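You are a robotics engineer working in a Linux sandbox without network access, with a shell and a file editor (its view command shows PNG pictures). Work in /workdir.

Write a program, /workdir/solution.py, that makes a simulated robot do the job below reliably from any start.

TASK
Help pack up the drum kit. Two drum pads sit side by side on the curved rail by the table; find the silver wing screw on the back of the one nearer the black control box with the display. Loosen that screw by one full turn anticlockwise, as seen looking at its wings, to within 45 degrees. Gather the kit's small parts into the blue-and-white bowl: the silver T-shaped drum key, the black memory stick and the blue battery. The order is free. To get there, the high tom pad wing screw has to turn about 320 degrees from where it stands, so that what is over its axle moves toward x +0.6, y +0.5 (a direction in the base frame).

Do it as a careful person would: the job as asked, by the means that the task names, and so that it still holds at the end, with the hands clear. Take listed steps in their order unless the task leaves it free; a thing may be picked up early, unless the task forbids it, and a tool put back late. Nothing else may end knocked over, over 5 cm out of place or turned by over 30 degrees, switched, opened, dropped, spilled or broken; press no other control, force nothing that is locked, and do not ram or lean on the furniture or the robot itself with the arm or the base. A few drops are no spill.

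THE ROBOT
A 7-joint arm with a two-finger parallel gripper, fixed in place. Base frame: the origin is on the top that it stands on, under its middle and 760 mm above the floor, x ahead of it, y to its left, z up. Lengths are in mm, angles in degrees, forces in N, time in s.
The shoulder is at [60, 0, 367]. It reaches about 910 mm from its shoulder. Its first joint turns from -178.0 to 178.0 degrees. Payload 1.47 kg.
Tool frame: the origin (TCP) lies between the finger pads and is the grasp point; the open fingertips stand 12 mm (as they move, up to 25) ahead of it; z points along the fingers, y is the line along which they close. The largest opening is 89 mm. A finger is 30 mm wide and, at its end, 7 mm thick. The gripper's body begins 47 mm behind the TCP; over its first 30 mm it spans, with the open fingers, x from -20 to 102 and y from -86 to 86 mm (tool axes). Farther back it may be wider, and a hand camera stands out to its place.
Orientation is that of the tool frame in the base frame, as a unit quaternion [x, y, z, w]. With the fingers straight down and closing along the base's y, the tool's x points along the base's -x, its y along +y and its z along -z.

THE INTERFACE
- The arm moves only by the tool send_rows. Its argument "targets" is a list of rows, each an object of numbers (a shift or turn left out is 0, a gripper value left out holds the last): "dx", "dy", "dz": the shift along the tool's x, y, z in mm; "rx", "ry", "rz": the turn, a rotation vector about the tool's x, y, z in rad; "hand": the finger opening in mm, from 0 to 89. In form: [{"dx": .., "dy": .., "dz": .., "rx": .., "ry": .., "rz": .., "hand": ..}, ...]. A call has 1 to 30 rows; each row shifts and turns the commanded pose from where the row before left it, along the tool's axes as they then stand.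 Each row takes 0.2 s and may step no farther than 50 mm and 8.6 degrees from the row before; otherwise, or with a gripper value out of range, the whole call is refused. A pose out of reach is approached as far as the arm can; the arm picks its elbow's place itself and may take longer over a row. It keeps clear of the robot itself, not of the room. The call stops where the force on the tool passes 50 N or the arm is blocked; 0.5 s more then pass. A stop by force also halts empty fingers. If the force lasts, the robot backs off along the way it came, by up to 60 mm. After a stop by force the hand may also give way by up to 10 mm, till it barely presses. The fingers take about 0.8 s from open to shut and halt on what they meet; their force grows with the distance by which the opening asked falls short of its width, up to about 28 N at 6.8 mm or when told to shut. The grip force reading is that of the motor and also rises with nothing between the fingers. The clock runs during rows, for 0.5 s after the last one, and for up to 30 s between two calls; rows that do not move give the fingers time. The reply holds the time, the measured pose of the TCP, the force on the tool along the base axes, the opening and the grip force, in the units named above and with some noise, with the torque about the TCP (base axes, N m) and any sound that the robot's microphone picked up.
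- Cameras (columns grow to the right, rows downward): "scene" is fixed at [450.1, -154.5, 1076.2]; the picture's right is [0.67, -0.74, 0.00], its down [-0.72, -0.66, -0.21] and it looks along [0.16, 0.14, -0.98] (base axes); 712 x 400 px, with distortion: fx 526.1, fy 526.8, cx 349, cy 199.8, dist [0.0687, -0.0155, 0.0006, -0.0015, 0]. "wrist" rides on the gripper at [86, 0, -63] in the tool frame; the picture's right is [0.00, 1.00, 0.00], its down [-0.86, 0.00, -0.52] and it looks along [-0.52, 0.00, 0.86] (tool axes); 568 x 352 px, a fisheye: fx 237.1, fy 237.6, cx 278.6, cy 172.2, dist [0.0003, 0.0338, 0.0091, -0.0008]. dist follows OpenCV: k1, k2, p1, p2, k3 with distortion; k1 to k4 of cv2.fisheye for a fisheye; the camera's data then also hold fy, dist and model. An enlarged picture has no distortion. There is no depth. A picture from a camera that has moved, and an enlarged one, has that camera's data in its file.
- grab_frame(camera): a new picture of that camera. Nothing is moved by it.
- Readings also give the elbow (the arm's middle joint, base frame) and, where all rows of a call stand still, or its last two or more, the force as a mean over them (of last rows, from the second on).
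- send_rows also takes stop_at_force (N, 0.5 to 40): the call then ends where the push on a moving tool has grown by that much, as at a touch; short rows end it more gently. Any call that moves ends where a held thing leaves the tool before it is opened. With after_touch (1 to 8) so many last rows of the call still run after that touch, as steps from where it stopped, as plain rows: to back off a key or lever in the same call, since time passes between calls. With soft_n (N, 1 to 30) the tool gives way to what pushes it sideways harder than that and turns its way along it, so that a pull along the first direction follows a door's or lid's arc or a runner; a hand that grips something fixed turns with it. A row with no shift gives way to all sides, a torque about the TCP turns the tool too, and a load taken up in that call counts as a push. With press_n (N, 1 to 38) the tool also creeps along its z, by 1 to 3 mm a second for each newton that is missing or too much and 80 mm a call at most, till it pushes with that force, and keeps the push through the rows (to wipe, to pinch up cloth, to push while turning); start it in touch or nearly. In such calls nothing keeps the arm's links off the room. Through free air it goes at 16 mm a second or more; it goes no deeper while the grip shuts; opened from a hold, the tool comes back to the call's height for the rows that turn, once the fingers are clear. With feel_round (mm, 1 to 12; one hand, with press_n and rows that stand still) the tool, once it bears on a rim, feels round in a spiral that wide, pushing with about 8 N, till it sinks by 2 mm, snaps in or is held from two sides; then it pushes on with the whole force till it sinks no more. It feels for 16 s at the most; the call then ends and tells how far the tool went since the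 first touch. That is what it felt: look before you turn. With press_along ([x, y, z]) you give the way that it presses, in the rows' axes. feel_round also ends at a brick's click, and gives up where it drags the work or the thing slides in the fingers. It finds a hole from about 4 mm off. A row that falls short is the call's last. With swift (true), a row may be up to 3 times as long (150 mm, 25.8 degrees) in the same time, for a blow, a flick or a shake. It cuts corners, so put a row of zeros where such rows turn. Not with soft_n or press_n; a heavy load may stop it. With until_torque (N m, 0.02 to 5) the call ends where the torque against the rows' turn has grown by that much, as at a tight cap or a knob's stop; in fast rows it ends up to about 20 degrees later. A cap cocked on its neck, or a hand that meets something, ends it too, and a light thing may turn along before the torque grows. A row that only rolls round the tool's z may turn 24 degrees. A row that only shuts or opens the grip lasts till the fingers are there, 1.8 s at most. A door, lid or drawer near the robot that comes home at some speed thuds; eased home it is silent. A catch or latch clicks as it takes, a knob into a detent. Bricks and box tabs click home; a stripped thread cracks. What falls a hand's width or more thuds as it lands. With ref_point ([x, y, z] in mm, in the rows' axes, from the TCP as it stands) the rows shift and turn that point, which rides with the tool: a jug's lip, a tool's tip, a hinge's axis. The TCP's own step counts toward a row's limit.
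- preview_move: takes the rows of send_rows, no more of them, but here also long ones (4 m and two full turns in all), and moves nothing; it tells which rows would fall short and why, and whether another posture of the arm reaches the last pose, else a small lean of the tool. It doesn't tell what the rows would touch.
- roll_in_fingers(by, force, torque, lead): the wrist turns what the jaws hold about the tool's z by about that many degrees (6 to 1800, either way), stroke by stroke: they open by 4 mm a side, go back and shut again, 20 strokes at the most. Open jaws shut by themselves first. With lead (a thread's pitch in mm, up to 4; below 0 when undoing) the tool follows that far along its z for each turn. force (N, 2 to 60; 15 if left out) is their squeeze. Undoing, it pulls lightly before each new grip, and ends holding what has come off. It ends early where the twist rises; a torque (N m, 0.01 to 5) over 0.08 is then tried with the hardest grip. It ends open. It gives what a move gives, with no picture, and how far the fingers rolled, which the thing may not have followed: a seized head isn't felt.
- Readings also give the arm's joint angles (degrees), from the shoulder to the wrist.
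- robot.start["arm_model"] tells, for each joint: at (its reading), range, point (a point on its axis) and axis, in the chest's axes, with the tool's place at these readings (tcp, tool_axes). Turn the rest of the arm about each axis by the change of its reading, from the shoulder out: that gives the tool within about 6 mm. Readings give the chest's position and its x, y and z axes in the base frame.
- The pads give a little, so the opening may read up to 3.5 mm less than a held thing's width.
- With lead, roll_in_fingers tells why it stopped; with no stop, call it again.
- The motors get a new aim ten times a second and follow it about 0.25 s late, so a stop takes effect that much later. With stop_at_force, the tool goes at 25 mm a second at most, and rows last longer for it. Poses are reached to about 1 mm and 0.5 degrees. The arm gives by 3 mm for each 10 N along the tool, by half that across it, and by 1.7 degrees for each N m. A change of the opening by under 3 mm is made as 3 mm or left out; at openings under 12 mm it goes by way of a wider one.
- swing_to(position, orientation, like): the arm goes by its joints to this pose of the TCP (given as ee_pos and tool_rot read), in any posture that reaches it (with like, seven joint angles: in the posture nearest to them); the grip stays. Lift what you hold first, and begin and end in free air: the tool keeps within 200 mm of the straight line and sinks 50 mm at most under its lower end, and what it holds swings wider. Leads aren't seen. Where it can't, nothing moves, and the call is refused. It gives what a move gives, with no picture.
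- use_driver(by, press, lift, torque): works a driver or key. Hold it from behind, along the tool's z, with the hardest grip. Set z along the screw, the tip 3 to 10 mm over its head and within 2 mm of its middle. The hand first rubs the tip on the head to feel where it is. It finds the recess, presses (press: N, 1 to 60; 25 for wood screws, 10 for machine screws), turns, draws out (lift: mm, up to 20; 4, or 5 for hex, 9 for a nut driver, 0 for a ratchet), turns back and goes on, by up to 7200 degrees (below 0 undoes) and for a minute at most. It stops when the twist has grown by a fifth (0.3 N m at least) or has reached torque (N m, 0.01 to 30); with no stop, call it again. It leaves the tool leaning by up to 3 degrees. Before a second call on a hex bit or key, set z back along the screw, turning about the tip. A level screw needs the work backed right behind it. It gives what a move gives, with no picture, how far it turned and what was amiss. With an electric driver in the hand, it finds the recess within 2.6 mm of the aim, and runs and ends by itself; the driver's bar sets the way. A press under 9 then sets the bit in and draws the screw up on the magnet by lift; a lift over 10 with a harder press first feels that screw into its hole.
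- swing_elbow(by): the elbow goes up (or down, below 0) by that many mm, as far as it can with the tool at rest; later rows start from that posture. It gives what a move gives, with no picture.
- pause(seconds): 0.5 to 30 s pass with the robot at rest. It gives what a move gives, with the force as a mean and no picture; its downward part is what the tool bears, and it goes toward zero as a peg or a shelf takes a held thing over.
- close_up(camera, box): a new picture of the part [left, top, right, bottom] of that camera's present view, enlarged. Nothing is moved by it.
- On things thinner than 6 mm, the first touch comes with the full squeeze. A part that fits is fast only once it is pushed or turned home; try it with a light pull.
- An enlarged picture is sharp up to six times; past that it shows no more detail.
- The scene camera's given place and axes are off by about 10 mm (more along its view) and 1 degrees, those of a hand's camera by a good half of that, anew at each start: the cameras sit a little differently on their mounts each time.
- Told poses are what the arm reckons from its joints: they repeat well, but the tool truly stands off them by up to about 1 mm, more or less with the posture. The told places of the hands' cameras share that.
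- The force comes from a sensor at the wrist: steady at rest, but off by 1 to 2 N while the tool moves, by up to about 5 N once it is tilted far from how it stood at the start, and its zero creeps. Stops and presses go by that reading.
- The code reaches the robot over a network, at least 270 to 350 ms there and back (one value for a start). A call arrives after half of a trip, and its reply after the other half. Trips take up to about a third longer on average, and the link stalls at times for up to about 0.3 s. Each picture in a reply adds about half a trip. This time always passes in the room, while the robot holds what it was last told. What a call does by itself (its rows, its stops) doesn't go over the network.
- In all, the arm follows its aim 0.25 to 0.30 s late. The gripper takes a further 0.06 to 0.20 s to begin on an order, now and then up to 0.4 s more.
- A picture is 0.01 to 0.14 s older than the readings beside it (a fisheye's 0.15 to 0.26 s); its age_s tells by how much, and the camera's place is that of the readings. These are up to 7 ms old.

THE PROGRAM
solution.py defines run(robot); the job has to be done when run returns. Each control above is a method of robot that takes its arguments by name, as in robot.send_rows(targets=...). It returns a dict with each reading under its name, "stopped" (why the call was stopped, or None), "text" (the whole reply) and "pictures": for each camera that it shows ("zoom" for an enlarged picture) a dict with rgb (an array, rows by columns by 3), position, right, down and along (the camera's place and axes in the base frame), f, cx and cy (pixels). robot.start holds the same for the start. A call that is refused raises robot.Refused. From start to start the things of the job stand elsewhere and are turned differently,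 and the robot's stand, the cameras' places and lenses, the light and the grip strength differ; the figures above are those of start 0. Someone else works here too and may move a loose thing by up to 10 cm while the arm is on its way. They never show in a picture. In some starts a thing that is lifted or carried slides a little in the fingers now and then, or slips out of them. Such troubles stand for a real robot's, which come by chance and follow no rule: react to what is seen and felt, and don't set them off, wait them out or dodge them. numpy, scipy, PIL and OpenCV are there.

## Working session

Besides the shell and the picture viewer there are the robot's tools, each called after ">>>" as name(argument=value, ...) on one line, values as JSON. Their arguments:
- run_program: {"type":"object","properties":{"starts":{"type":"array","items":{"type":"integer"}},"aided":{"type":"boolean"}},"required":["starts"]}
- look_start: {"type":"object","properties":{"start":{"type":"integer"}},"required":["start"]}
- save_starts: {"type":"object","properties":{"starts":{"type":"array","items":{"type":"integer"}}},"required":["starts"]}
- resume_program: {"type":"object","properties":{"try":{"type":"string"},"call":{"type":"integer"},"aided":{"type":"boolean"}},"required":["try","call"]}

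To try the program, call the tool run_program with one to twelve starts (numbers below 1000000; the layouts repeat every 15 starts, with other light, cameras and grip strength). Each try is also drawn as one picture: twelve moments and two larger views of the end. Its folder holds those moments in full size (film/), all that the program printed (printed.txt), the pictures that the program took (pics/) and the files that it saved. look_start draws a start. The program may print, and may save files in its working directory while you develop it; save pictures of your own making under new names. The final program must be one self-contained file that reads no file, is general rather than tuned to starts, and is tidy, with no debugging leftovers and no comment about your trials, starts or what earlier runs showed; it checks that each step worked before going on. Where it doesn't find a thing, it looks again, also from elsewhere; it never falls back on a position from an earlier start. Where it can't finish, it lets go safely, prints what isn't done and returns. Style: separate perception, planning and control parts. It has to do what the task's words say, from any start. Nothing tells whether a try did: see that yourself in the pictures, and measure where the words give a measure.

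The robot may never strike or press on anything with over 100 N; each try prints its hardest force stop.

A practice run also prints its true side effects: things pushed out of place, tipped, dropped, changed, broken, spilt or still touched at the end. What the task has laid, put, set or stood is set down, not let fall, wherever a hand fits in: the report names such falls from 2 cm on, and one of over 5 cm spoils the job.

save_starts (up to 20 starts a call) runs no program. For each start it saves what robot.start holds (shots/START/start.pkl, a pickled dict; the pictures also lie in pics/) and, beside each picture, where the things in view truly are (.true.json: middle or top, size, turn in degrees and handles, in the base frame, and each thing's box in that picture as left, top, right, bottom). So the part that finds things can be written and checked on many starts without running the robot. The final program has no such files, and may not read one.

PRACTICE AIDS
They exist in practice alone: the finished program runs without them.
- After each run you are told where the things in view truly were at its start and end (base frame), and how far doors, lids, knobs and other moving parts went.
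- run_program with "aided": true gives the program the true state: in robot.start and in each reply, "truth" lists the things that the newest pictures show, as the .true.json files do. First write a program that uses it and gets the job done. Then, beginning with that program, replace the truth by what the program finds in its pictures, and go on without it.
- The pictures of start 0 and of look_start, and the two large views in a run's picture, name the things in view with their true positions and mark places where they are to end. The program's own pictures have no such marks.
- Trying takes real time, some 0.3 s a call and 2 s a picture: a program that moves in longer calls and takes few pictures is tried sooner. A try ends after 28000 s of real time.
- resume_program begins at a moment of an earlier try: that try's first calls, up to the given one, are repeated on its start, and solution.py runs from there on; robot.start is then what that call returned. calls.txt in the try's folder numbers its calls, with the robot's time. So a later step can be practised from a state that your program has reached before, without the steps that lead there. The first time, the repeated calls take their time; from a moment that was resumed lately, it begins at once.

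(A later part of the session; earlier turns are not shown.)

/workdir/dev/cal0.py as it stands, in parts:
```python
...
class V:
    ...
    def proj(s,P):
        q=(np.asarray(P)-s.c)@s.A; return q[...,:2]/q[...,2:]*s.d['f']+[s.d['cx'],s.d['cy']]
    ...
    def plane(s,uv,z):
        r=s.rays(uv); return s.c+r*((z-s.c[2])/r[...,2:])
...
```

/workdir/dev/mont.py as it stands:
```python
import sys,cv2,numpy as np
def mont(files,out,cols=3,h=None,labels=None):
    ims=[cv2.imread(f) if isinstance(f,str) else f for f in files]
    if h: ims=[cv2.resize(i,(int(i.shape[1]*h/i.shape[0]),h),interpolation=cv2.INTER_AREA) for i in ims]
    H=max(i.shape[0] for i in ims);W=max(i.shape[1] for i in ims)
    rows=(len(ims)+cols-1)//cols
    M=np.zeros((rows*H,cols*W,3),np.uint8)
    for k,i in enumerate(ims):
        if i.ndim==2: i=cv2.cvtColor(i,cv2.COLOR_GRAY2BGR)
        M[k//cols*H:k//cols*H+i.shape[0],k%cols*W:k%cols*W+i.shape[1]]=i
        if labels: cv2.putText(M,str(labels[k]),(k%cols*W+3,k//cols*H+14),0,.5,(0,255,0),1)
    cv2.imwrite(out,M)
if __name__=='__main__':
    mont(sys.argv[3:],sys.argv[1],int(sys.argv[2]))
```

```bash
cd /workdir; cat > dev/m1.py <<'EOF'
from cal0 import *
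from mont import mont
ims=[]
for s,n,z in [(101,'drum key',11),(103,'drum key',11),(100,'aa battery',10),(101,'memory stick',9)]:
    r=f'runs/005_start{s}';D=pickle.load(open(r+'/data.pkl','rb'));d=[d for d in D if d['tag']==n][0]
    t=[t for t in d['truth'] if t['name']==n][0]
    v=V(d,np.load(r+'/corr.npy'));g=np.arange(-35,35,.2);X,Y=np.meshgrid(g,-g);a=np.radians(t['yaw'])
    G=np.dstack([t['centre'][0]+X*np.cos(a)-Y*np.sin(a),t['centre'][1]+X*np.sin(a)+Y*np.cos(a),np.full(X.shape,z)])
    m=v.proj(G).astype('f4');o=cv2.remap(v.rgb[...,::-1],m[...,0],m[...,1],cv2.INTER_CUBIC)
    for i in range(25,350,25):
        for j in range(25,350,25): cv2.circle(o,(i,j),2 if i==j==175 else 0,(0,255,0),-1)
    ims.append(o)
D=pickle.load(open('runs/005_start101/data.pkl','rb'))
ims+=[cv2.resize(d['rgb'][...,::-1],(350,350)) for d in D if d['tag'] in('box','pad')]
mont(ims,'v/a.png',4)
EOF
python3 dev/m1.py
```

```text
(no output)
```

View /workdir/v/a.png

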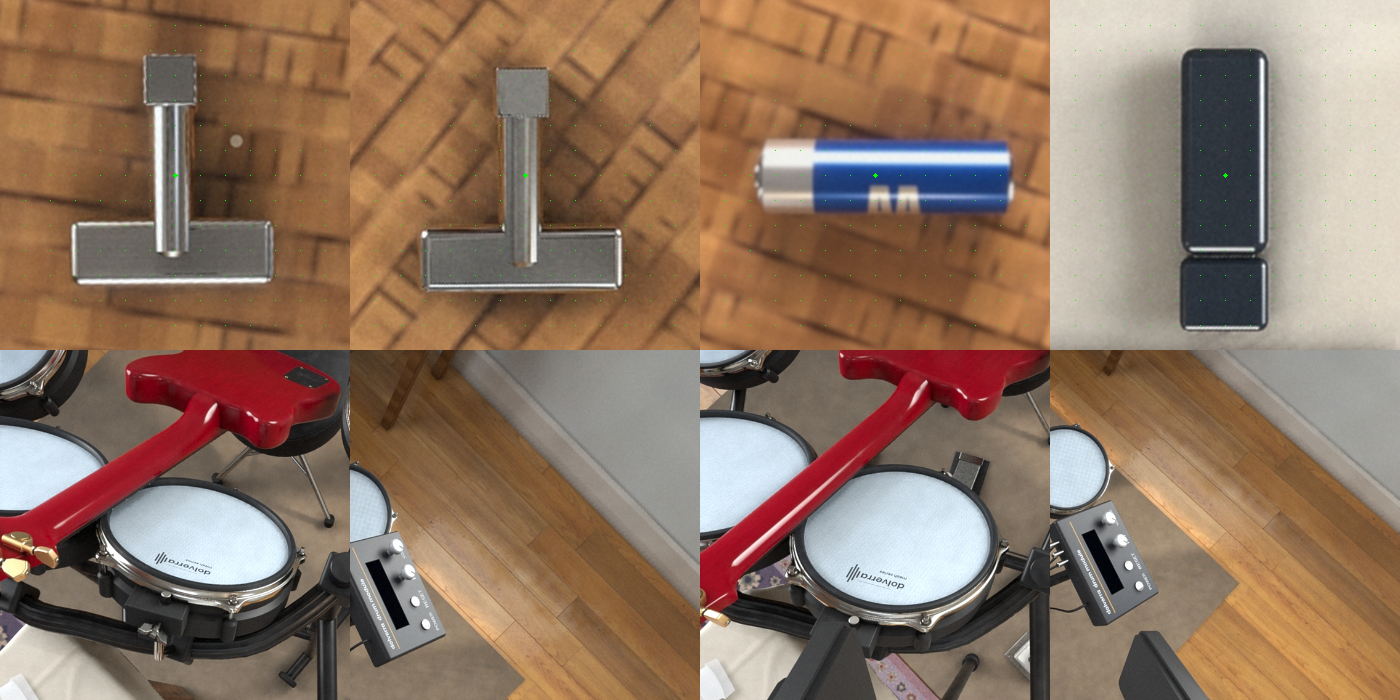

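```bash
cd /workdir; mkdir -p src
cat > src/0_head.py <<'EOF'
"""Packs up the drum kit: loosens the high tom's wing screw and gathers the small parts in the bowl.

Perception turns wrist pictures into poses, planning turns poses into tool targets, and control
moves the arm and checks each step. Lengths are in mm, angles in degrees, forces in N.
"""
import itertools
from dataclasses import dataclass

import cv2
import numpy as np
from scipy.ndimage import map_coordinates
from scipy.optimize import least_squares, minimize
from scipy.spatial.transform import Rotation

UP = np.array([0.0, 0.0, 1.0])


def unit(vector):
    vector = np.asarray(vector, float)
    return vector / np.linalg.norm(vector, axis=-1, keepdims=True)


def turned(axis, degrees):
    return Rotation.from_rotvec(unit(axis) * np.radians(degrees)).as_matrix()


def frame(z_axis, x_hint):
    """The right-handed axes with this z whose x lies nearest to the hint."""
    z_axis = unit(z_axis)
    x_axis = unit(x_hint - z_axis * np.dot(x_hint, z_axis))
    return np.column_stack([x_axis, np.cross(z_axis, x_axis), z_axis])


def heading(degrees):
    return np.array([np.cos(np.radians(degrees)), np.sin(np.radians(degrees)), 0.0])


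def bearing(vector):
    return float(np.degrees(np.arctan2(vector[1], vector[0])))


def wrap(degrees, period=360.0):
    return (degrees + period / 2) % period - period / 2


def angle_between(a, b):
    return float(np.degrees(np.arccos(np.clip(np.dot(unit(a), unit(b)), -1, 1))))


def box(x0, x1, y0, y1):
    return np.array([[x0, y0], [x1, y0], [x1, y1], [x0, y1]], float)


# ---- The hand ----

CAMERA_PLACE = np.array([86.0, 0.0, -63.0])
CAMERA_PITCH = 31.1
CAMERA_AXES = turned([0, 1, 0], -CAMERA_PITCH) @ turned([0, 0, 1], 90)
FINGER_WIDTH = 30.0
FINGER_THICKNESS = 7.0
WIDE_OPEN = 89.0


def tip_ahead(opening):
    """How far the fingertips stand ahead of the TCP; their linkage swings them forward as they shut."""
    return float(np.interp(opening, [0, 8, 20, 35, 50, 70, 89], [24.4, 25.1, 25.2, 24.7, 23.1, 19.0, 12.7]))


EOF
cat > src/1a_view.py <<'EOF'
# =====================================================================================
# Perception
# =====================================================================================

class View:
    """A wrist picture with its camera, whose told pose is corrected by the error of the mount."""

    def __init__(self, picture, mount, opening=WIDE_OPEN):
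        self.rgb = np.ascontiguousarray(picture["rgb"], np.uint8)
        self.focal = np.array([picture["f"], picture.get("fy", picture["f"])], float)
        self.middle = np.array([picture["cx"], picture["cy"]], float)
        self.fisheye = np.array(picture["dist"], float) if picture.get("model") == "fisheye" else None
        self.told_place = np.array(picture["position"], float)
        self.told_axes = frame(picture["along"], np.array(picture["right"], float))
        self.opening = opening
        self.correct(mount)

    def correct(self, mount):
        """The mount's error is a shift and a rotation vector in the camera's own axes."""
        self.place = self.told_place + self.told_axes @ mount[:3]
        self.axes = self.told_axes @ Rotation.from_rotvec(np.radians(mount[3:6])).as_matrix()

    def project(self, points):
        """Pixels of points in the base frame; enlarged pictures only."""
        local = (np.asarray(points, float) - self.place) @ self.axes
        return local[..., :2] / np.maximum(local[..., 2:], 1.0) * self.focal + self.middle

    def rays(self, pixels):
        flat = (np.asarray(pixels, float).reshape(-1, 2) - self.middle) / self.focal
        if self.fisheye is None:
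            return unit(np.column_stack([flat, np.ones(len(flat))])) @ self.axes.T
        bent = np.maximum(np.linalg.norm(flat, axis=1), 1e-9)
        table = np.linspace(0, 1.5, 151)
        angle = np.interp(bent, table * np.polyval([*self.fisheye[::-1], 1], table ** 2), table)
        return np.column_stack([flat * (np.sin(angle) / bent)[:, None], np.cos(angle)]) @ self.axes.T

    def on_plane(self, pixels, point, normal=UP):
        rays = self.rays(pixels)
        return self.place + rays * (np.dot(point - self.place, normal) / (rays @ normal))[:, None]

    def clear_of_fingers(self):
        mask = np.full(self.rgb.shape[:2], 255, np.uint8)
        tool_axes = self.told_axes @ CAMERA_AXES.T
        tcp = self.told_place - tool_axes @ CAMERA_PLACE
        half, tip = self.opening / 2, tip_ahead(self.opening)
        for side in (-1, 1):
            hull = np.array([[x, side * y, z] for x in (-19, 19) for y, z in
                             ((half - 4, tip + 4), (half + 11, tip + 4), (half - 6, -40), (half + 45, -25))])
            pixels = self.project(tcp + hull @ tool_axes.T)
            cv2.fillConvexPoly(mask, cv2.convexHull(pixels.astype(np.int32)), 0)
        return mask


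class Sheet:
    """A view redrawn to scale on a square piece of a plane, as if seen along the plane's normal."""

    def __init__(self, view, middle, half, pitch, axes=np.eye(3)):
        self.middle, self.pitch, self.axes = np.asarray(middle, float), pitch, axes
        self.mid_pixel = int(half / pitch)
        steps = np.arange(-self.mid_pixel, self.mid_pixel + 1) * pitch
        grid = self.middle + steps[None, :, None] * axes[:, 0] + steps[:, None, None] * axes[:, 1]
        pixels = view.project(grid).astype(np.float32)
        shrink = pitch * view.focal[0] / np.linalg.norm(self.middle - view.place)
        source = view.rgb.astype(np.float32)
        if shrink > 1.2:
            source = cv2.GaussianBlur(source, (0, 0), 0.4 * shrink)
        self.rgb = cv2.remap(source, pixels, None, cv2.INTER_LINEAR, borderMode=cv2.BORDER_REPLICATE)
        self.seen = cv2.remap(view.clear_of_fingers(), pixels, None, cv2.INTER_NEAREST) > 0

    def points(self, pixels):
        return self.middle + (np.asarray(pixels, float) - self.mid_pixel) * self.pitch @ self.axes[:, :2].T

    def pixels(self, points):
        return (np.asarray(points, float) - self.middle) @ self.axes[:, :2] / self.pitch + self.mid_pixel

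    def sample(self, image, points):
        pixels = self.pixels(points)
        return map_coordinates(image, [pixels[..., 1], pixels[..., 0]], order=1)


def meeting_point(places, directions):
    """The point nearest to some lines, and how far the worst line passes from it."""
    across = [np.eye(3) - np.outer(d, d) for d in unit(directions)]
    point = np.linalg.lstsq(sum(across), sum(a @ p for a, p in zip(across, places)), rcond=None)[0]
    return point, max(np.linalg.norm(a @ (point - p)) for a, p in zip(across, places))


# ---- The camera's mount ----

MAT_HEIGHT = 3.0


def calibrate_mount(views, middle):
    """The error of the camera's mount that makes several views of the table's texture agree, or None."""
    sift, features = cv2.SIFT_create(3000), []
    level = np.array([middle[0], middle[1], MAT_HEIGHT])
    for view in views:
        sheet = Sheet(view, level, 330, 0.8)
        grey = cv2.normalize(sheet.rgb.mean(2), None, 0, 255, cv2.NORM_MINMAX, cv2.CV_8U)
        spots, codes = sift.detectAndCompute(grey, sheet.seen.astype(np.uint8))
        if len(spots) > 20:
            features.append((view, sheet.points([spot.pt for spot in spots]), codes))
    matches = []
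    for (one, points_a, codes_a), (other, points_b, codes_b) in itertools.combinations(features, 2):
        pairs = [(best.queryIdx, best.trainIdx) for best, second in cv2.BFMatcher().knnMatch(codes_a, codes_b, 2)
                 if best.distance < 0.75 * second.distance
                 and np.linalg.norm(points_a[best.queryIdx] - points_b[best.trainIdx]) < 50]
        if len(pairs) >= 25:
            a, b = np.array(pairs).T
            matches.append((one, one.project(points_a[a]), other, other.project(points_b[b])))
    if len(matches) < 3:
        return None

    def disagreement(mount):
        for view in views:
            view.correct(mount)
        gaps = [(one.on_plane(a, level) - other.on_plane(b, level))[:, :2].ravel()
                * 900 / (one.place[2] + other.place[2]) for one, a, other, b in matches]
        return np.concatenate(gaps)

    mount = np.zeros(6)
    for tolerance in (4.0, 0.5):
        mount = least_squares(disagreement, mount, loss="cauchy", f_scale=tolerance).x
    return mount if np.median(np.abs(disagreement(mount))) < 0.8 else None


EOF
cat > src/1b_kit.py <<'EOF'
# ---- The drum pads and the control box ----

PAD_RADIUS = 92.0


@dataclass
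class Pad:
    centre: np.ndarray
    normal: np.ndarray
    radius: float


def oval_part(rays):
    """Those rays of an outline that lie on one ellipse, and the ray through its middle; None if few do."""
    axes = frame(rays.mean(0), np.cross(rays.mean(0), [0.3, 0.9, 0.3]))
    local = rays @ axes
    flat = local[:, :2] / local[:, 2:]
    scale = 100 / np.abs(flat).max()
    flat = (flat * scale).astype(np.float32)
    chance, best = np.random.default_rng(0), None
    for _ in range(60):
        start = chance.integers(len(flat))
        picks = (start + chance.integers(0, int(0.65 * len(flat)), 12)) % len(flat)
        middle, sides, slant = cv2.fitEllipse(flat[picks])
        if not 50 < min(sides) <= max(sides) < 270:
            continue
        offsets = (flat - middle) @ turned(UP, slant)[:2, :2] / (np.array(sides) / 2)
        on_it = np.abs(np.linalg.norm(offsets, axis=1) - 1) < 0.045
        if best is None or on_it.sum() > best[0].sum():
            best = on_it, middle, offsets[on_it]
    if best is None or best[0].mean() < 0.55:
        return None
    covered = np.unique(np.floor(np.arctan2(best[2][:, 1], best[2][:, 0]) * 12 / np.pi))
    if len(covered) < 14:
        return None
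    return rays[best[0]], unit(axes @ [*np.array(best[1]) / scale, 1])


def pale_ovals(view):
    """Outlines of pale, cool ovals in a dark rim, as (rays of the outline, ray through the middle)."""
    rgb = cv2.GaussianBlur(view.rgb, (0, 0), 0.8)
    blue, ovals = rgb[..., 2], []
    for threshold in np.geomspace(45, 210, 10):
        for outline in cv2.findContours((blue > threshold).astype(np.uint8), cv2.RETR_LIST, cv2.CHAIN_APPROX_NONE)[0]:
            area = cv2.contourArea(outline)
            if not 0.012 < area / view.focal[0] ** 2 < 0.4 or area < 0.88 * cv2.contourArea(cv2.convexHull(outline)):
                continue
            inside = cv2.drawContours(np.zeros_like(blue), [outline], -1, 1, -1) > 0
            colour = np.median(rgb[inside], axis=0)
            if colour[2] < 0.85 * colour[0] or not 0.45 < threshold / max(colour[2], 1) < 0.8:
                continue
            oval = oval_part(view.rays(outline[:, 0]))
            if oval is not None:
                ovals.append((abs(threshold / colour[2] - 0.6), *oval))
    distinct = []
    for _, rays, middle in sorted(ovals, key=lambda oval: oval[0]):
        if all(angle_between(middle, other) > 3 for _, other in distinct):
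            distinct.append((rays, middle))
    return distinct


def fit_pad(sightings, centre):
    """The circle in space that fits outlines given as (camera's place, rays), and its misfit."""
    def misses(x):
        normal, gaps = unit([x[3], x[4], 1]), []
        for place, rays in sightings:
            hits = place + rays * (np.dot(x[:3] - place, normal) / (rays @ normal))[:, None]
            outward = hits - x[:3]
            distance = np.linalg.norm(outward, axis=1)
            sideways = unit(np.cross(rays, np.cross(normal, outward)))
            gaps.append((distance - x[5]) * np.abs(np.sum(sideways * outward, axis=1)) / distance)
        return np.concatenate(gaps)

    toward = unit(np.mean([place for place, _ in sightings], axis=0) - centre)
    starts = [unit(toward + 0.6 * heading(a)) for a in (0, 90, 180, 270)]
    fit = min((least_squares(misses, [*centre, *(n[:2] / max(n[2], 0.3)), PAD_RADIUS], loss="soft_l1", max_nfev=40)
               for n in starts), key=lambda result: result.cost)
    return Pad(fit.x[:3], unit([fit.x[3], fit.x[4], 1]), fit.x[5]), float(np.mean(np.abs(fit.fun)))


def find_pads(one, other):
    """The drum pads that two views have in common."""
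    pads = []
    for (rays_a, middle_a), (rays_b, middle_b) in itertools.product(pale_ovals(one), pale_ovals(other)):
        centre, miss = meeting_point([one.place, other.place], [middle_a, middle_b])
        if miss < 15 and -500 < centre[2] < 400:
            pad, misfit = fit_pad([(one.place, rays_a), (other.place, rays_b)], centre)
            if misfit < 2.5 and abs(pad.radius / PAD_RADIUS - 1) < 0.15:
                pads.append(pad)
    return pads


def dark_windows(view):
    """Rays to black oblongs set in an even grey panel."""
    rgb = cv2.GaussianBlur(view.rgb, (0, 0), 0.7).astype(np.float32)
    grey, found = rgb.mean(2), []
    for threshold in np.geomspace(10, 100, 12):
        for outline in cv2.findContours((grey < threshold).astype(np.uint8), cv2.RETR_LIST, cv2.CHAIN_APPROX_NONE)[0]:
            area = cv2.contourArea(outline)
            middle, sides, _ = cv2.minAreaRect(outline)
            if not 120 < area < 2500 or area < 0.7 * sides[0] * sides[1] or not 2.3 < max(sides) / min(sides) < 8:
                continue
            inside = cv2.drawContours(np.zeros(grey.shape, np.uint8), [outline], -1, 1, -1)
            panel = cv2.dilate(inside, np.ones((9, 9))) > cv2.dilate(inside, np.ones((5, 5)))
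            colour, (dim, bright) = np.median(rgb[panel], axis=0), np.percentile(grey[panel], [10, 80])
            if np.ptp(colour) < 0.3 * colour.max() and bright < 1.8 * dim and np.median(grey[inside > 0]) < 0.6 * dim:
                ray = view.rays(middle)[0]
                if all(angle_between(ray, other) > 2 for other, _ in found):
                    found.append((ray, np.radians(angle_between(*view.rays(cv2.boxPoints((middle, sides, _))[::2])))))
    return found


def find_display(one, other):
    """Where the control box's display is, or None."""
    options = []
    for (ray_a, span_a), (ray_b, span_b) in itertools.product(dark_windows(one), dark_windows(other)):
        point, miss = meeting_point([one.place, other.place], [ray_a, ray_b])
        lengths = span_a * np.linalg.norm(point - one.place), span_b * np.linalg.norm(point - other.place)
        if miss < 8 and -100 < point[2] < 450 and all(65 < length < 140 for length in lengths):
            options.append((miss, point))
    return min(options, key=lambda option: option[0])[1] if options else None


def pad_nearer(pads, display):
    """Of the two tilted pads that sit side by side, the one nearer the display and its neighbour, or None."""
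    tilted = [pad for pad in pads if angle_between(pad.normal, UP) > 22]
    pairs = [pair for pair in itertools.combinations(tilted, 2)
             if 2 * PAD_RADIUS < np.linalg.norm(pair[0].centre - pair[1].centre) < 3.5 * PAD_RADIUS
             and abs(pair[0].centre[2] - pair[1].centre[2]) < 70]
    if not pairs or display is None:
        return None
    return sorted(pairs[0], key=lambda pad: np.linalg.norm(pad.centre - display))


EOF
cat > dev/load.py <<'EOF'
import glob,pickle,sys,time,json
sys.path.insert(0,'/workdir/dev')
from mont import mont
for _f in sorted(glob.glob('/workdir/src/*.py')): exec(compile(open(_f).read(),_f,'exec'))
np.set_printoptions(suppress=True,precision=2,linewidth=200)
def dataset(r):
    D=pickle.load(open(r+'/data.pkl','rb'))
    try: m=np.load(r+'/mount.npy')
    except Exception:
        m=calibrate_mount([View(d,np.zeros(6),d['gap']) for d in D if d['tag']=='table'],[610,130]); np.save(r+'/mount.npy',m)
    TR={t['name']:t for d in D for t in (d['truth'] or [])}
    def views(*tag): return [View(d,m,d['gap']) for d in D if d['tag'] in tag]
    return D,m,TR,views
EOF
cat > dev/t2.py <<'EOF'
from load import *
for r in sorted(glob.glob('runs/005*')):
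    D,m,TR,views=dataset(r); print(r,m)
    sc=TR['high tom pad wing screw']; off=np.array(sc['pivot'])-[777,-287,152]
    for tag in ['kit','pad']:
        t=time.time(); vs=views(tag); pads=find_pads(*vs)
        for p in pads:
            d=np.array(sc['pivot'])-p.centre; h=d@p.normal; rad=d-h*p.normal
            print('  ',tag,p.centre-off,p.normal,round(p.radius,1),'| h',round(h,1),'r',round(np.linalg.norm(rad),1),'axis err',round(angle_between(-rad,sc['axis']),1),'from top',round(angle_between(rad,UP-p.normal*p.normal[2]),1))
        if tag=='kit': d=find_display(*vs); print('   display',d if d is None else d-off,time.time()-t)
EOF
python3 dev/t2.py
```

```text
runs/005_start100 [ 2.48 -1.01  5.13 -0.33 -0.14  0.13]
   display [ 607.54 -676.11   85.24] 0.2153162956237793
runs/005_start101 [-4.08  3.26  6.21  0.26 -0.12  0.11]
   display [ 608.18 -675.57   82.88] 0.5863502025604248
runs/005_start102 [ 1.77  1.55  7.22 -0.08 -0.49  0.27]
   display [ 606.65 -674.06   86.25] 0.2200005054473877
runs/005_start103 [ 3.12  3.03 -6.23  0.49 -0.03 -0.19]
   display [ 611.06 -673.33   83.88] 0.6129846572875977
```

```bash
cd /workdir; cat > dev/t3.py <<'EOF'
from load import *
D,m,TR,views=dataset('runs/005_start101')
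for tag in ['kit','pad']:
    one,other=views(tag)
    A,B=pale_ovals(one),pale_ovals(other); print(len(A),len(B))
    for (ra,ma),(rb,mb) in itertools.product(A,B):
        c,miss=meeting_point([one.place,other.place],[ma,mb])
        if miss<25: print(c,miss,len(ra),len(rb),fit_pad([(one.place,ra),(other.place,rb)],c))
EOF
python3 dev/t3.py
```

```text
4 4
[ 785.29 -352.72   85.84] 0.6701544705566308 181 231 (Pad(centre=array([ 794.3 , -359.11,   83.01]), normal=array([ 0.26, -0.6 ,  0.75]), radius=np.float64(109.18871008186949)), 0.940689502977242)
[1006.48 -240.66  103.53] 0.8908105103832697 136 164 (Pad(centre=array([1015.11, -243.83,  101.71]), normal=array([ 0.28, -0.59,  0.76]), radius=np.float64(107.69883709452714)), 0.8092126325935545)
[ 853.36 -321.67  340.71] 17.946389504828456 86 164 (Pad(centre=array([ 776.77, -335.68,  430.91]), normal=array([ 0.93, -0.01,  0.36]), radius=np.float64(63.108936725283066)), 5.009599590955166)
[1365.45 -375.6   -80.98] 0.6191895095218815 86 148 (Pad(centre=array([1302.27, -380.15,  -27.34]), normal=array([-1.  , -0.05,  0.  ]), radius=np.float64(104.03470188003857)), 4.479352980612428)
[ 778.81 -821.67 -138.09] 0.4615152400620769 118 178 (Pad(centre=array([ 778.9 , -821.6 , -137.87]), normal=array([-0.14,  0.47,  0.87]), radius=np.float64(93.52662916418055)), 12.66983524516828)
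1 1
[ 784.29 -351.71   88.1 ] 0.7256826079560436 585 669 (Pad(centre=array([ 794.31, -358.95,   81.83]), normal=array([ 0.26, -0.61,  0.75]), radius=np.float64(110.08532820158962)), 0.5596617779570017)
```

```bash
cd /workdir; sed -i 's/^PAD_RADIUS = 92.0/PAD_RADIUS = 109.0/' src/1b_kit.py; python3 dev/t2.py
```

```text
runs/005_start100 [ 2.48 -1.01  5.13 -0.33 -0.14  0.13]
   kit [ 843.07 -410.74   83.74] [ 0.27 -0.6   0.75] 109.1 | h -40.3 r 150.7 axis err 6.1 from top 3.4
   display [ 607.54 -676.11   85.24] 0.19748759269714355
   pad [ 843.58 -410.71   83.28] [ 0.26 -0.61  0.75] 110.0 | h -40.8 r 151.0 axis err 5.8 from top 4.6
runs/005_start101 [-4.08  3.26  6.21  0.26 -0.12  0.11]
   kit [ 844.3  -409.11   83.01] [ 0.26 -0.6   0.75] 109.2 | h -39.1 r 150.6 axis err 5.3 from top 4.9
   kit [1065.11 -293.83  101.71] [ 0.28 -0.59  0.76] 107.7 | h -46.5 r 288.8 axis err 54.3 from top 62.8
   kit [1397.83 -427.8   -54.99] [ 0.04 -0.    1.  ] 115.1 | h 182.8 r 644.0 axis err 52.4 from top 12.6
   kit [ 830.66 -881.3  -141.61] [ 0.   -0.03  1.  ] 117.3 | h 273.7 r 606.1 axis err 47.0 from top 2.1
   display [ 608.18 -675.57   82.88] 0.5041592121124268
   pad [ 844.31 -408.95   81.83] [ 0.26 -0.61  0.75] 110.1 | h -39.0 r 151.0 axis err 5.2 from top 5.7
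runs/005_start102 [ 1.77  1.55  7.22 -0.08 -0.49  0.27]
   kit [ 843.32 -408.74   83.84] [ 0.27 -0.6   0.76] 109.6 | h -39.1 r 149.4 axis err 5.6 from top 4.3
   display [ 606.65 -674.06   86.25] 0.19403958320617676
   pad [ 843.19 -408.5    83.53] [ 0.26 -0.61  0.75] 110.1 | h -40.0 r 149.1 axis err 5.5 from top 5.1
runs/005_start103 [ 3.12  3.03 -6.23  0.49 -0.03 -0.19]
   kit [ 845.18 -406.05   82.69] [ 0.27 -0.6   0.75] 109.1 | h -37.7 r 149.0 axis err 4.6 from top 5.0
   kit [ 835.13 -879.74 -143.03] [ 0.   -0.02  1.  ] 116.9 | h 284.0 r 600.9 axis err 47.5 from top 5.1
   kit [1065.87 -288.86  100.13] [ 0.3  -0.58  0.76] 107.9 | h -47.9 r 289.6 axis err 54.9 from top 62.3
   kit [1388.19 -422.26  -46.8 ] [0.05 0.01 1.  ] 114.0 | h 170.6 r 634.3 axis err 52.4 from top 24.5
   display [ 611.06 -673.33   83.88] 0.5010015964508057
   pad [ 845.24 -405.88   81.22] [ 0.26 -0.6   0.75] 110.1 | h -36.8 r 149.8 axis err 4.5 from top 5.7
```

```bash
cd /workdir; cat > src/1c_edges.py <<'EOF'
# ---- Matching outlines to edges ----

def edge_field(channels, sharp, spread):
    """Edge directions as a two-channel image (cos, sin of twice the angle), of length up to 1.

    Each channel comes scaled so that a step of 1 is a clear edge. Doubling the angle lets light-dark and
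    dark-light edges count alike, while texture and edges across an outline cancel out.
    """
    cos2 = sin2 = power = 0
    for channel in channels:
        smooth = cv2.GaussianBlur(channel, (0, 0), sharp)
        gx, gy = (cv2.Sobel(smooth, cv2.CV_32F, dx, 1 - dx) * (2.5 * sharp / 8) for dx in (1, 0))
        cos2, sin2, power = cos2 + gx * gx - gy * gy, sin2 + 2 * gx * gy, power + gx * gx + gy * gy
    return cv2.GaussianBlur(np.dstack([cos2, sin2]) / (power + 0.25)[..., None], (0, 0), spread)


def outline_samples(polygons, step):
    """Points along the polygons' sides, and the direction of the normal at each in radians."""
    points, normals = [], []
    for polygon in polygons:
        for start, end in zip(polygon, np.roll(polygon, -1, axis=0)):
            count = max(1, round(np.linalg.norm(end - start) / step))
            points.append(start + np.outer((np.arange(count) + 0.5) / count, end - start))
            normals.append(np.full(count, np.arctan2(*(end - start)[1::-1]) + np.pi / 2))
    return np.concatenate(points), np.concatenate(normals)


def outline_scores(field, polygons, angle, pitch):
    """For each pixel, how well the edges bear out the outline laid there at this angle."""
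    points, normals = outline_samples(polygons, pitch / 2)
    points = points[:, :2] @ turned(UP, angle)[:2, :2].T / pitch
    reach = int(np.abs(points).max()) + 2
    columns, rows = np.round(points + reach).astype(int).T
    twice = 2 * (normals + np.radians(angle))
    scores = 0
    for channel, weights in enumerate((np.cos(twice), np.sin(twice))):
        kernel = np.zeros((2 * reach + 1, 2 * reach + 1), np.float32)
        np.add.at(kernel, (rows, columns), weights / len(points))
        scores = scores + cv2.filter2D(field[..., channel], -1, kernel, borderType=cv2.BORDER_CONSTANT)
    return scores


def edge_support(sheet, field, points, normals):
    """How well the edges of a sheet bear out outline points that lie in its plane."""
    return float(np.mean(sheet.sample(field[..., 0], points) * np.cos(2 * normals)
                         + sheet.sample(field[..., 1], points) * np.sin(2 * normals)))


def climb(score, start, steps):
    """The nearby maximum of a score, as (parameters, score)."""
    start = np.asarray(start, float)
    simplex = np.vstack([start, start + np.diag(steps)])
    best = minimize(lambda x: -score(x), start, method="Nelder-Mead",
                    options={"initial_simplex": simplex, "xatol": 0.03, "fatol": 1e-4, "maxfev": 500})
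    return best.x, -best.fun


# ---- The wing screw ----

# The flat tops of the two wings and of the square hub, with their depth under the wings' tops.
SCREW_FACES = [np.column_stack([face, np.full(4, depth)]) for face, depth in (
    (box(7.8, 15.6, -2.3, 2.3), 0.0), (box(-15.6, -7.8, -2.3, 2.3), 0.0), (box(-2.7, 2.7, -2.7, 2.7), 1.9))]
# Where a pad carries its screw: out from the middle, under the head, and beside the radius that its axle runs along.
SCREW_OUT, SCREW_UNDER, SCREW_BESIDE = 171.0, 39.0, 14.0


@dataclass
class Screw:
    top: np.ndarray
    axes: np.ndarray
    wings: float
    score: float = 0.0

    @property
    def inward(self):
        return self.axes[:, 2]


def screw_axes(pad, top):
    """Axes with z into the pad along the axle of a screw found at top, and x along the pad's normal."""
    outward = frame(pad.normal, top - pad.centre)[:, 0]
    return frame(-turned(pad.normal, np.degrees(np.arcsin(SCREW_BESIDE / SCREW_OUT))) @ outward, pad.normal)


def expected_screw(pad, round_the_rim=0.0):
    """Where to look for a pad's screw: on its back, so many degrees round from the rim's highest point."""
    outward = turned(pad.normal, round_the_rim) @ frame(pad.normal, UP)[:, 0]
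    top = pad.centre + SCREW_OUT * outward - SCREW_UNDER * pad.normal
    return Screw(top, screw_axes(pad, top), 0.0)


def find_screw(views, guess, sideways, deep):
    """The wing screw that fits all views best, within so far of the guess across and along its axle."""
    pitch, axes = 0.25, guess.axes
    sheets = [Sheet(view, guess.top, sideways + 20 + deep, pitch, axes) for view in views]
    shades = [np.log(sheet.rgb.mean(2) + 25) / 0.3 for sheet in sheets]
    fields = [edge_field([shade], 1.2, 2.0) * sheet.seen[..., None] for shade, sheet in zip(shades, sheets)]
    slants = [((guess.top - view.place) @ axes) for view in views]
    mid, span, best = sheets[0].mid_pixel, int(sideways / pitch), (-1.0, None)
    for wings in range(0, 180, 5):
        scores = [outline_scores(field, SCREW_FACES, wings, pitch) for field in fields]
        for depth in np.arange(-deep, deep + 0.1, 1.0):
            total = 0
            for score, slant in zip(scores, slants):
                column, row = np.round(mid - span - depth * slant[:2] / slant[2] / pitch).astype(int)
                total = total + score[row:row + 2 * span + 1, column:column + 2 * span + 1]
            _, peak, _, place = cv2.minMaxLoc(total)
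            if peak > best[0]:
                best = peak, [*(np.array(place) - span) * pitch, depth, wings]
    points, normals = outline_samples(SCREW_FACES, 0.5)

    def support(x):
        """The last parameter takes up what is left of the camera's sideways error."""
        placed = guess.top + (x[:3] + points @ turned(UP, x[3]).T) @ axes.T
        total = 0
        for view, sheet, field in zip(views, sheets, fields):
            on_sheet = view.on_plane(view.project(placed + x[4] * view.axes[:, 0]), guess.top, guess.inward)
            total += edge_support(sheet, field, on_sheet, normals + np.radians(x[3]))
        return total / len(views) - 0.005 * x[4] ** 2

    x, score = climb(support, [*best[1], 0.0], [0.4, 0.4, 0.8, 2.0, 0.4])
    return Screw(guess.top + axes @ x[:3], axes, wrap(x[3], 180), score)


EOF
cat > dev/t4.py <<'EOF'
from load import *
ims=[]
for r in sorted(glob.glob('runs/005*')):
    D,m,TR,views=dataset(r)
    sc=TR['high tom pad wing screw']; top=np.array(sc['pivot'])-22*unit(sc['axis'])
    pad=find_pads(*views('kit'))[0]
    g=expected_screw(pad); print(r,'guess err',(g.top-top)@g.axes,angle_between(g.inward,sc['axis']))
    for tags in [('screw',),('far',)]:
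        t=time.time();vs=views(*tags); s=find_screw(vs,g,35,10 if len(vs)>1 else 0)
        print('   ',(s.top-top)@g.axes,round(s.wings,1),round(s.score,3),'axis',round(angle_between(screw_axes(pad,s.top)[:,2],sc['axis']),1),round(time.time()-t,1))
        if len(vs)>1:
            s=find_screw(vs,Screw(s.top,screw_axes(pad,s.top),0),3,3);print('   ',(s.top-top)@g.axes,round(s.wings,1),round(s.score,3))
            for v in vs:
                im=v.rgb[...,::-1].copy()
                for f in SCREW_FACES: cv2.polylines(im,[np.round(v.project(s.top+f@turned(UP,s.wings).T@s.axes.T)*8).astype(np.int32)],True,(0,255,0),1,cv2.LINE_AA,3)
                c=v.project(s.top).astype(int); ims.append(im[max(0,c[1]-130):c[1]+130,max(0,c[0]-130):c[0]+130])
    g2=Screw(g.top+g.axes[:,1]*80,g.axes,0); print('    false',find_screw(views('screw'),Screw(g.top+g.axes[:,0]*35,g.axes,0),20,10).score,find_screw(views('far'),Screw(g.top+g.axes[:,0]*35,g.axes,0),20,0).score)
mont(ims,'v/a.png',6)
EOF
python3 dev/t4.py
```

```text
runs/005_start100 guess err [  1.73 -12.53   2.17] 4.842863869441106
    [1.82 0.53 1.68] -66.2 0.356 axis 1.2 1.9
    [1.75 0.49 1.4 ] -67.1 0.383
    [-1.76  1.09 -6.44] -65.7 0.391 axis 1.1 0.4
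    false 0.13380029467657897 0.1668181235114971
runs/005_start101 guess err [  0.53 -16.59   2.03] 5.453241101998998
    [1.22 0.92 0.08] -66.7 0.371 axis 1.2 2.0
    [ 1.12  0.96 -0.17] -68.0 0.418
    [-0.89  1.49 -5.74] -66.4 0.446 axis 1.3 0.4
    false 0.13803739002328316 0.15026737374027227
runs/005_start102 guess err [  0.54 -14.78   0.92] 5.132661310959046
    [-0.71  0.26  0.53] -66.5 0.346 axis 1.1 1.9
    [-0.74  0.36  0.48] -67.4 0.371
    [ -5.59   1.46 -10.23] -66.0 0.378 axis 1.1 0.4
    false 0.11924024543200488 0.16213779250862909
runs/005_start103 guess err [ -0.8  -16.65   0.5 ] 4.917700803794735
    [-0.36 -0.59 -1.5 ] -66.7 0.393 axis 1.4 1.9
    [-0.41 -0.56 -1.65] -67.9 0.435
    [-1.57  0.68 -5.71] -66.2 0.473 axis 1.6 0.4
    false 0.14476749283754686 0.15410051137095124
```

View /workdir/v/a.png

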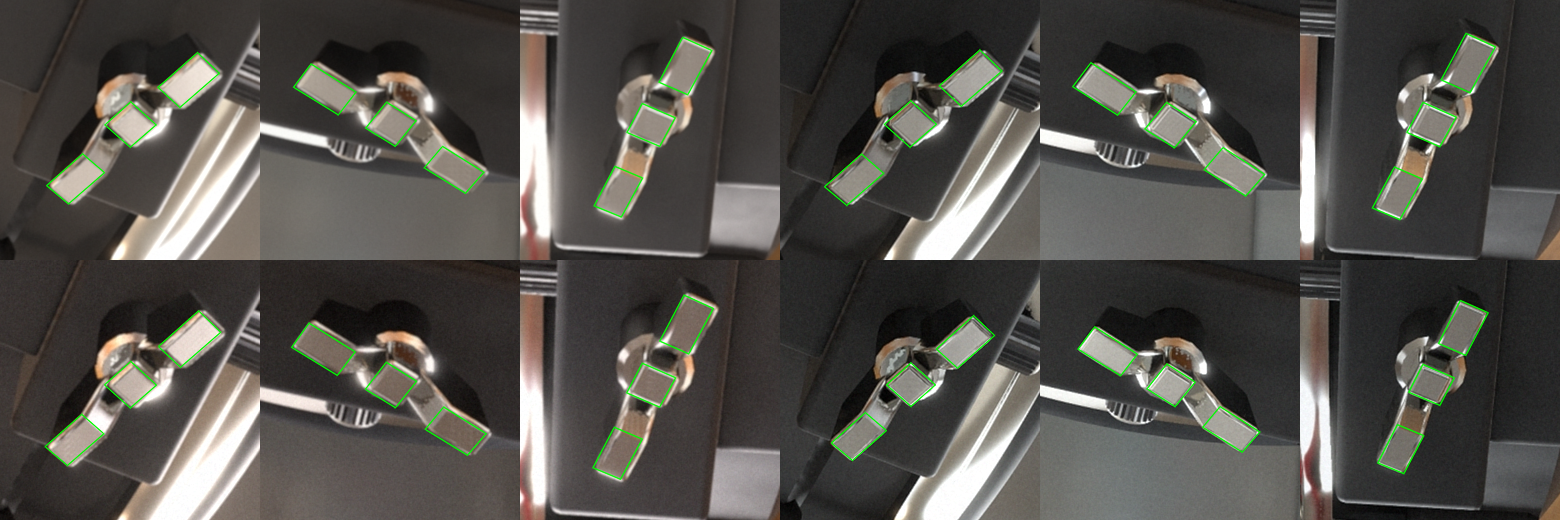

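```bash
cd /workdir; cat > dev/t5.py <<'EOF'
from load import *
import load
cases=[]
for r in sorted(glob.glob('runs/005*')):
    D,m,TR,views=dataset(r)
    sc=TR['high tom pad wing screw']; top=np.array(sc['pivot'])-22*unit(sc['axis'])
    pad=find_pads(*views('kit'))[0]; ax=screw_axes(pad,top); print('axis in frame',np.degrees(unit(sc['axis'])@ax))
    cases.append((views('screw'),Screw(top,ax,0)))
def ev(p):
    load.SCREW_FACES[:]=[np.column_stack([face, np.full(4, depth)]) for face, depth in ((box(p[0],p[1],-p[2],p[2]), 0.0), (box(-p[1],-p[0],-p[2],p[2]), 0.0), (box(-p[3],p[3],-p[3],p[3]), p[4]))]
    return np.mean([find_screw(v,g,2,2).score for v,g in cases])
p=np.array([7.8,15.6,2.3,2.7,1.9]);b=ev(p)
for it in range(2):
  for i in range(5):
    for d in (.25,-.25):
        while True:
            q=p.copy();q[i]+=d*(1,1,.8,.8,2)[i];e=ev(q)
            if e>b+1e-3: p,b=q,e
            else: break
  print(p,b)
EOF
time python3 dev/t5.py
cat > src/1d_parts.py <<'EOF'
# ---- The bowl and the small parts ----

BOWL_RADIUS, BOWL_HEIGHT = 59.0, 36.0


@dataclass
class Kind:
    """A part as it lies: its outline with the long axis along x, the height of that outline and its thickness."""
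    name: str
    outline: np.ndarray
    outline_height: float
    thickness: float


KEY = Kind("drum key", np.array([[-22.8, -20.5], [-10.4, -20.5], [-10.4, -4], [12.8, -4], [12.8, -5], [22.8, -5],
                                 [22.8, 5], [12.8, 5], [12.8, 4], [-10.4, 4], [-10.4, 20.5], [-22.8, 20.5]]), 7.0, 10.0)
STICK = Kind("memory stick", box(-28.2, 28.2, -9, 9), 7.0, 9.0)
BATTERY = Kind("battery", box(-25, 25, -7.2, 7.2), 7.0, 14.0)


@dataclass
class Part:
    kind: Kind
    centre: np.ndarray
    angle: float
    score: float

    def placed(self, points):
        """Points given in the part's own axes, in the base frame."""
        return self.centre + np.asarray(points) @ turned(UP, self.angle)[:, :2].T


def ramp(values, zero, one):
    return np.clip((values - zero) / (one - zero), 0, 1)


def warmth_and_shade(sheet):
    """Red against blue (the mat is warm, the battery cold), and the logarithm of the brightness."""
    rgb = cv2.GaussianBlur(sheet.rgb, (0, 0), 0.6 / sheet.pitch) + 8
    return (rgb[..., 0] - rgb[..., 2]) / rgb.sum(2), np.log(sheet.rgb.mean(2) + 12)


def area_mean(image, polygon, angle, pitch, grow=(-1.0, None)):
    """For each pixel, the image's mean over the polygon laid there: grown by grow[0], less that grown by grow[1]."""
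    corners = polygon @ turned(UP, angle)[:2, :2].T / pitch
    reach = int(np.abs(corners).max() + max(grow[0], 0) / pitch) + 3
    filled = np.zeros((2 * reach + 1, 2 * reach + 1), np.uint8)
    cv2.fillPoly(filled, [np.round((corners + reach) * 16).astype(np.int32)], 1, shift=4)
    away = (cv2.distanceTransform(1 - filled, cv2.DIST_L2, 3) - cv2.distanceTransform(filled, cv2.DIST_L2, 3)) * pitch
    kernel = ((away <= grow[0]) & (away > (-np.inf if grow[1] is None else grow[1]))).astype(np.float32)
    return cv2.filter2D(image, -1, kernel / kernel.sum(), borderType=cv2.BORDER_REPLICATE)


def colour_fit(kind, warmth, shade, angle, pitch):
    """From 0 to 1 for each pixel: whether the colours inside the outline are those of this kind of part."""
    if kind is BATTERY:
        blue = ramp(warmth, -0.08, -0.22)
        inside = area_mean(blue, kind.outline, angle, pitch)
        return ramp(inside - area_mean(blue, kind.outline, angle, pitch, (7.0, 2.5)), 0.1, 0.4)
    grey = ramp(warmth, 0.27, 0.18) * ramp(warmth, -0.24, -0.14)
    neutral = ramp(area_mean(grey, kind.outline, angle, pitch), 0.4, 0.8)
    if kind is KEY:
        return neutral
    darker = area_mean(shade, kind.outline, angle, pitch, (7.0, 2.5)) - area_mean(shade, kind.outline, angle, pitch)
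    return neutral * ramp(darker, 0.15, 0.7)


def find_parts(view, kind, around, half, pitch, level=MAT_HEIGHT):
    """Places within half of a point where a part of this kind may lie on that level, the best first."""
    sheet = Sheet(view, [around[0], around[1], level + kind.outline_height], half + 35, pitch)
    warmth, shade = warmth_and_shade(sheet)
    off_the_mat = 1 - 0.75 * cv2.erode(ramp(warmth, 0.2, 0.28), np.ones((3, 3)))
    sharp = max(0.6 / pitch, 0.9)
    field = edge_field([warmth / 0.1, shade / 0.35], sharp, max(0.8 / pitch, 1.0))
    field *= (off_the_mat * sheet.seen)[..., None]
    in_view = cv2.erode(sheet.seen.astype(np.uint8), np.ones((int(30 / pitch),) * 2), borderValue=0)
    angles = np.arange(0, 360 if kind is KEY else 180, 6)
    colours = np.array([colour_fit(kind, warmth, shade, angle, pitch) for angle in angles])
    scores = colours * np.array([outline_scores(field, [kind.outline], angle, pitch) for angle in angles]) * in_view
    best_turn, peaks = scores.argmax(0), scores.max(0)
    points, normals = outline_samples([kind.outline], 1.0)

    def support(x):
        placed = Part(kind, np.array([x[0], x[1], sheet.middle[2]]), x[2], 0).placed(points)
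        return edge_support(sheet, field, placed, normals + np.radians(x[2]))

    found = []
    for _ in range(3):
        _, peak, _, (column, row) = cv2.minMaxLoc(peaks)
        if peak < 0.1:
            break
        turn = best_turn[row, column]
        x, score = climb(support, [*sheet.points([column, row])[:2], angles[turn]], [0.7, 0.7, 2.0])
        found.append(Part(kind, np.array([x[0], x[1], level]), x[2], score * colours[turn, row, column]))
        cv2.circle(peaks, (column, row), int(25 / pitch), 0, -1)
    return sorted(found, key=lambda part: -part.score)


def find_bowl(view, around, half, pitch):
    """The middle of the bowl's rim within half of a point, and a score: a round rim over a ring of blue fields."""
    sheet = Sheet(view, [around[0], around[1], BOWL_HEIGHT], half + BOWL_RADIUS + 10, pitch)
    warmth, shade = warmth_and_shade(sheet)
    field = edge_field([warmth / 0.1, shade / 0.25], max(0.6 / pitch, 0.9), 1.3 / pitch) * sheet.seen[..., None]
    circle = np.array([heading(angle)[:2] for angle in range(0, 360, 5)])
    blue = ramp(warmth, -0.03, -0.12) * sheet.seen
    sectors = [area_mean(blue, np.vstack([54 * circle[:25], 30 * circle[24::-1]]), angle, pitch, (0.0, None))
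               for angle in range(0, 360, 60)]
    colour = ramp(np.sort(sectors, axis=0)[1], 0.02, 0.15)
    scores = colour * outline_scores(field, [BOWL_RADIUS * circle], 0, pitch)
    _, score, _, place = cv2.minMaxLoc(scores)
    return sheet.points(place), score


EOF
cat > dev/t6.py <<'EOF'
from load import *
N={'drum key':KEY,'memory stick':STICK,'aa battery':BATTERY}
for r in sorted(glob.glob(sys.argv[1])):
    D,m,TR,views=dataset(r); print(r)
    for n,k in N.items():
        c=np.array(TR[n]['centre']); t=time.time(); o=''
        for v in views('table'):
            mid=v.on_plane([[284,284]],np.zeros(3))[0]
            F=find_parts(v,k,mid,260,1.25)
            tr=[f for f in F if np.linalg.norm((f.centre-c)[:2])<8]; fa=[f for f in F if np.linalg.norm((f.centre-c)[:2])>=8]
            o+=' | %.2f %.2f'%(tr[0].score if tr else 0,fa[0].score if fa else 0)
            if fa and fa[0].score>.3: o+=str(fa[0].centre[:2].round())
        t1=time.time()-t
        F=find_parts(views(n)[0],k,c,60,.6)
        print('  ',n,o,'|| close',(F[0].centre-c)[:2],round(wrap(F[0].angle-TR[n]['yaw'],90),1),[round(float(f.score),2) for f in F],round(t1,1),round(time.time()-t-t1,1))
    n='small patterned bowl';c=np.array(TR[n]['centre'])
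    print('  ',[((p-c)[:2],round(s,2)) for p,s in [find_bowl(v,v.on_plane([[284,284]],np.zeros(3))[0],240,1.25) for v in views('table')]+[find_bowl(views(n)[0],c,60,.7)]])
EOF
python3 dev/t6.py 'runs/005*'
```

```text
axis in frame [ 1.12 -0.5  57.28]
axis in frame [ 1.07  0.21 57.29]
axis in frame [ 1.05 -0.07 57.29]
axis in frame [ 1.28  0.84 57.28]
[ 7.8 15.6  2.5  2.5  1.9] 0.41112685067891475
[ 7.8 15.6  2.5  2.5  1.9] 0.41112685067891475
runs/005_start100
   drum key  | 0.55 0.37[ 442. -135.] | 0.54 0.29 | 0.00 0.31[771. 222.] || close [ 0.04 -1.21] 0.3 [0.66, 0.23, 0.23] 5.3 0.7
   memory stick  | 0.00 0.25 | 0.71 0.41[ 768. -125.] | 0.72 0.13 || close [ 1.   -2.89] -0.9 [0.55] 3.5 0.5
   aa battery  | 0.68 0.27 | 0.39 0.25 | 0.00 0.28 || close [ 0.41 -1.83] -0.6 [0.71, 0.28] 3.6 0.4
   [(array([ 0.41, -0.8 ]), 0.31), (array([-0.16, -2.01]), 0.53), (array([-0.25, -1.52]), 0.73), (array([ 0.7, -1.4]), 0.63)]
runs/005_start101
   drum key  | 0.63 0.37[ 407. -134.] | 0.61 0.30 | 0.57 0.31[720. 222.] || close [-1.83 -1.51] 0.7 [0.66, 0.26, 0.22] 5.1 0.7
   memory stick  | 0.68 0.36[ 441. -158.] | 0.68 0.29 | 0.72 0.12 || close [-0.6 -3. ] 0.0 [0.58, 0.18] 4.0 0.6
   aa battery  | 0.69 0.23 | 0.72 0.42[551. 212.] | 0.69 0.38[569. 298.] || close [-1.61 -1.98] -0.1 [0.72, 0.19] 3.8 0.5
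   [(array([-0.77, -5.9 ]), 0.31), (array([-0.39, -2.08]), 0.51), (array([-1.43, -1.78]), 0.7), (array([-1.4, -1.4]), 0.59)]
runs/005_start102
   drum key  | 0.56 0.37[ 587. -149.] | 0.62 0.26 | 0.56 0.29 || close [-0.31 -0.78] -0.4 [0.64, 0.24, 0.19] 5.3 0.7
   memory stick  | 0.00 0.28 | 0.69 0.30 | 0.68 0.21 || close [-0.26 -1.26] -0.8 [0.59] 4.0 0.6
   aa battery  | 0.42 0.00 | 0.70 0.15 | 0.67 0.23 || close [-0.65  0.1 ] -0.3 [0.73, 0.19] 3.7 0.5
   [(array([-0.95, -2.01]), 0.04), (array([-1.51,  0.1 ]), 0.49), (array([-1.51,  0.23]), 0.73), (array([-1.4, -0.7]), 0.59)]
runs/005_start103
   drum key  | 0.58 0.38[ 441. -133.] | 0.61 0.29 | 0.00 0.32[769. 226.] || close [-0.3   0.92] 0.6 [0.61, 0.26, 0.21] 5.2 0.7
   memory stick  | 0.00 0.32[ 474. -157.] | 0.71 0.53[ 725. -129.] | 0.70 0.12 || close [-0.6  0. ] 0.0 [0.57] 3.9 0.6
   aa battery  | 0.69 0.40[660. 263.] | 0.72 0.40[603. 216.] | 0.72 0.42[563. 262.] || close [-1.56  1.41] 0.8 [0.73, 0.28, 0.23] 3.6 0.5
   [(array([-2.38, -0.95]), 0.47), (array([-2.28,  0.3 ]), 0.64), (array([-1.99,  1.13]), 0.71), (array([-1.4,  1.4]), 0.6)]
real	0m51.189s
user	0m51.271s
sys	0m0.100s
```

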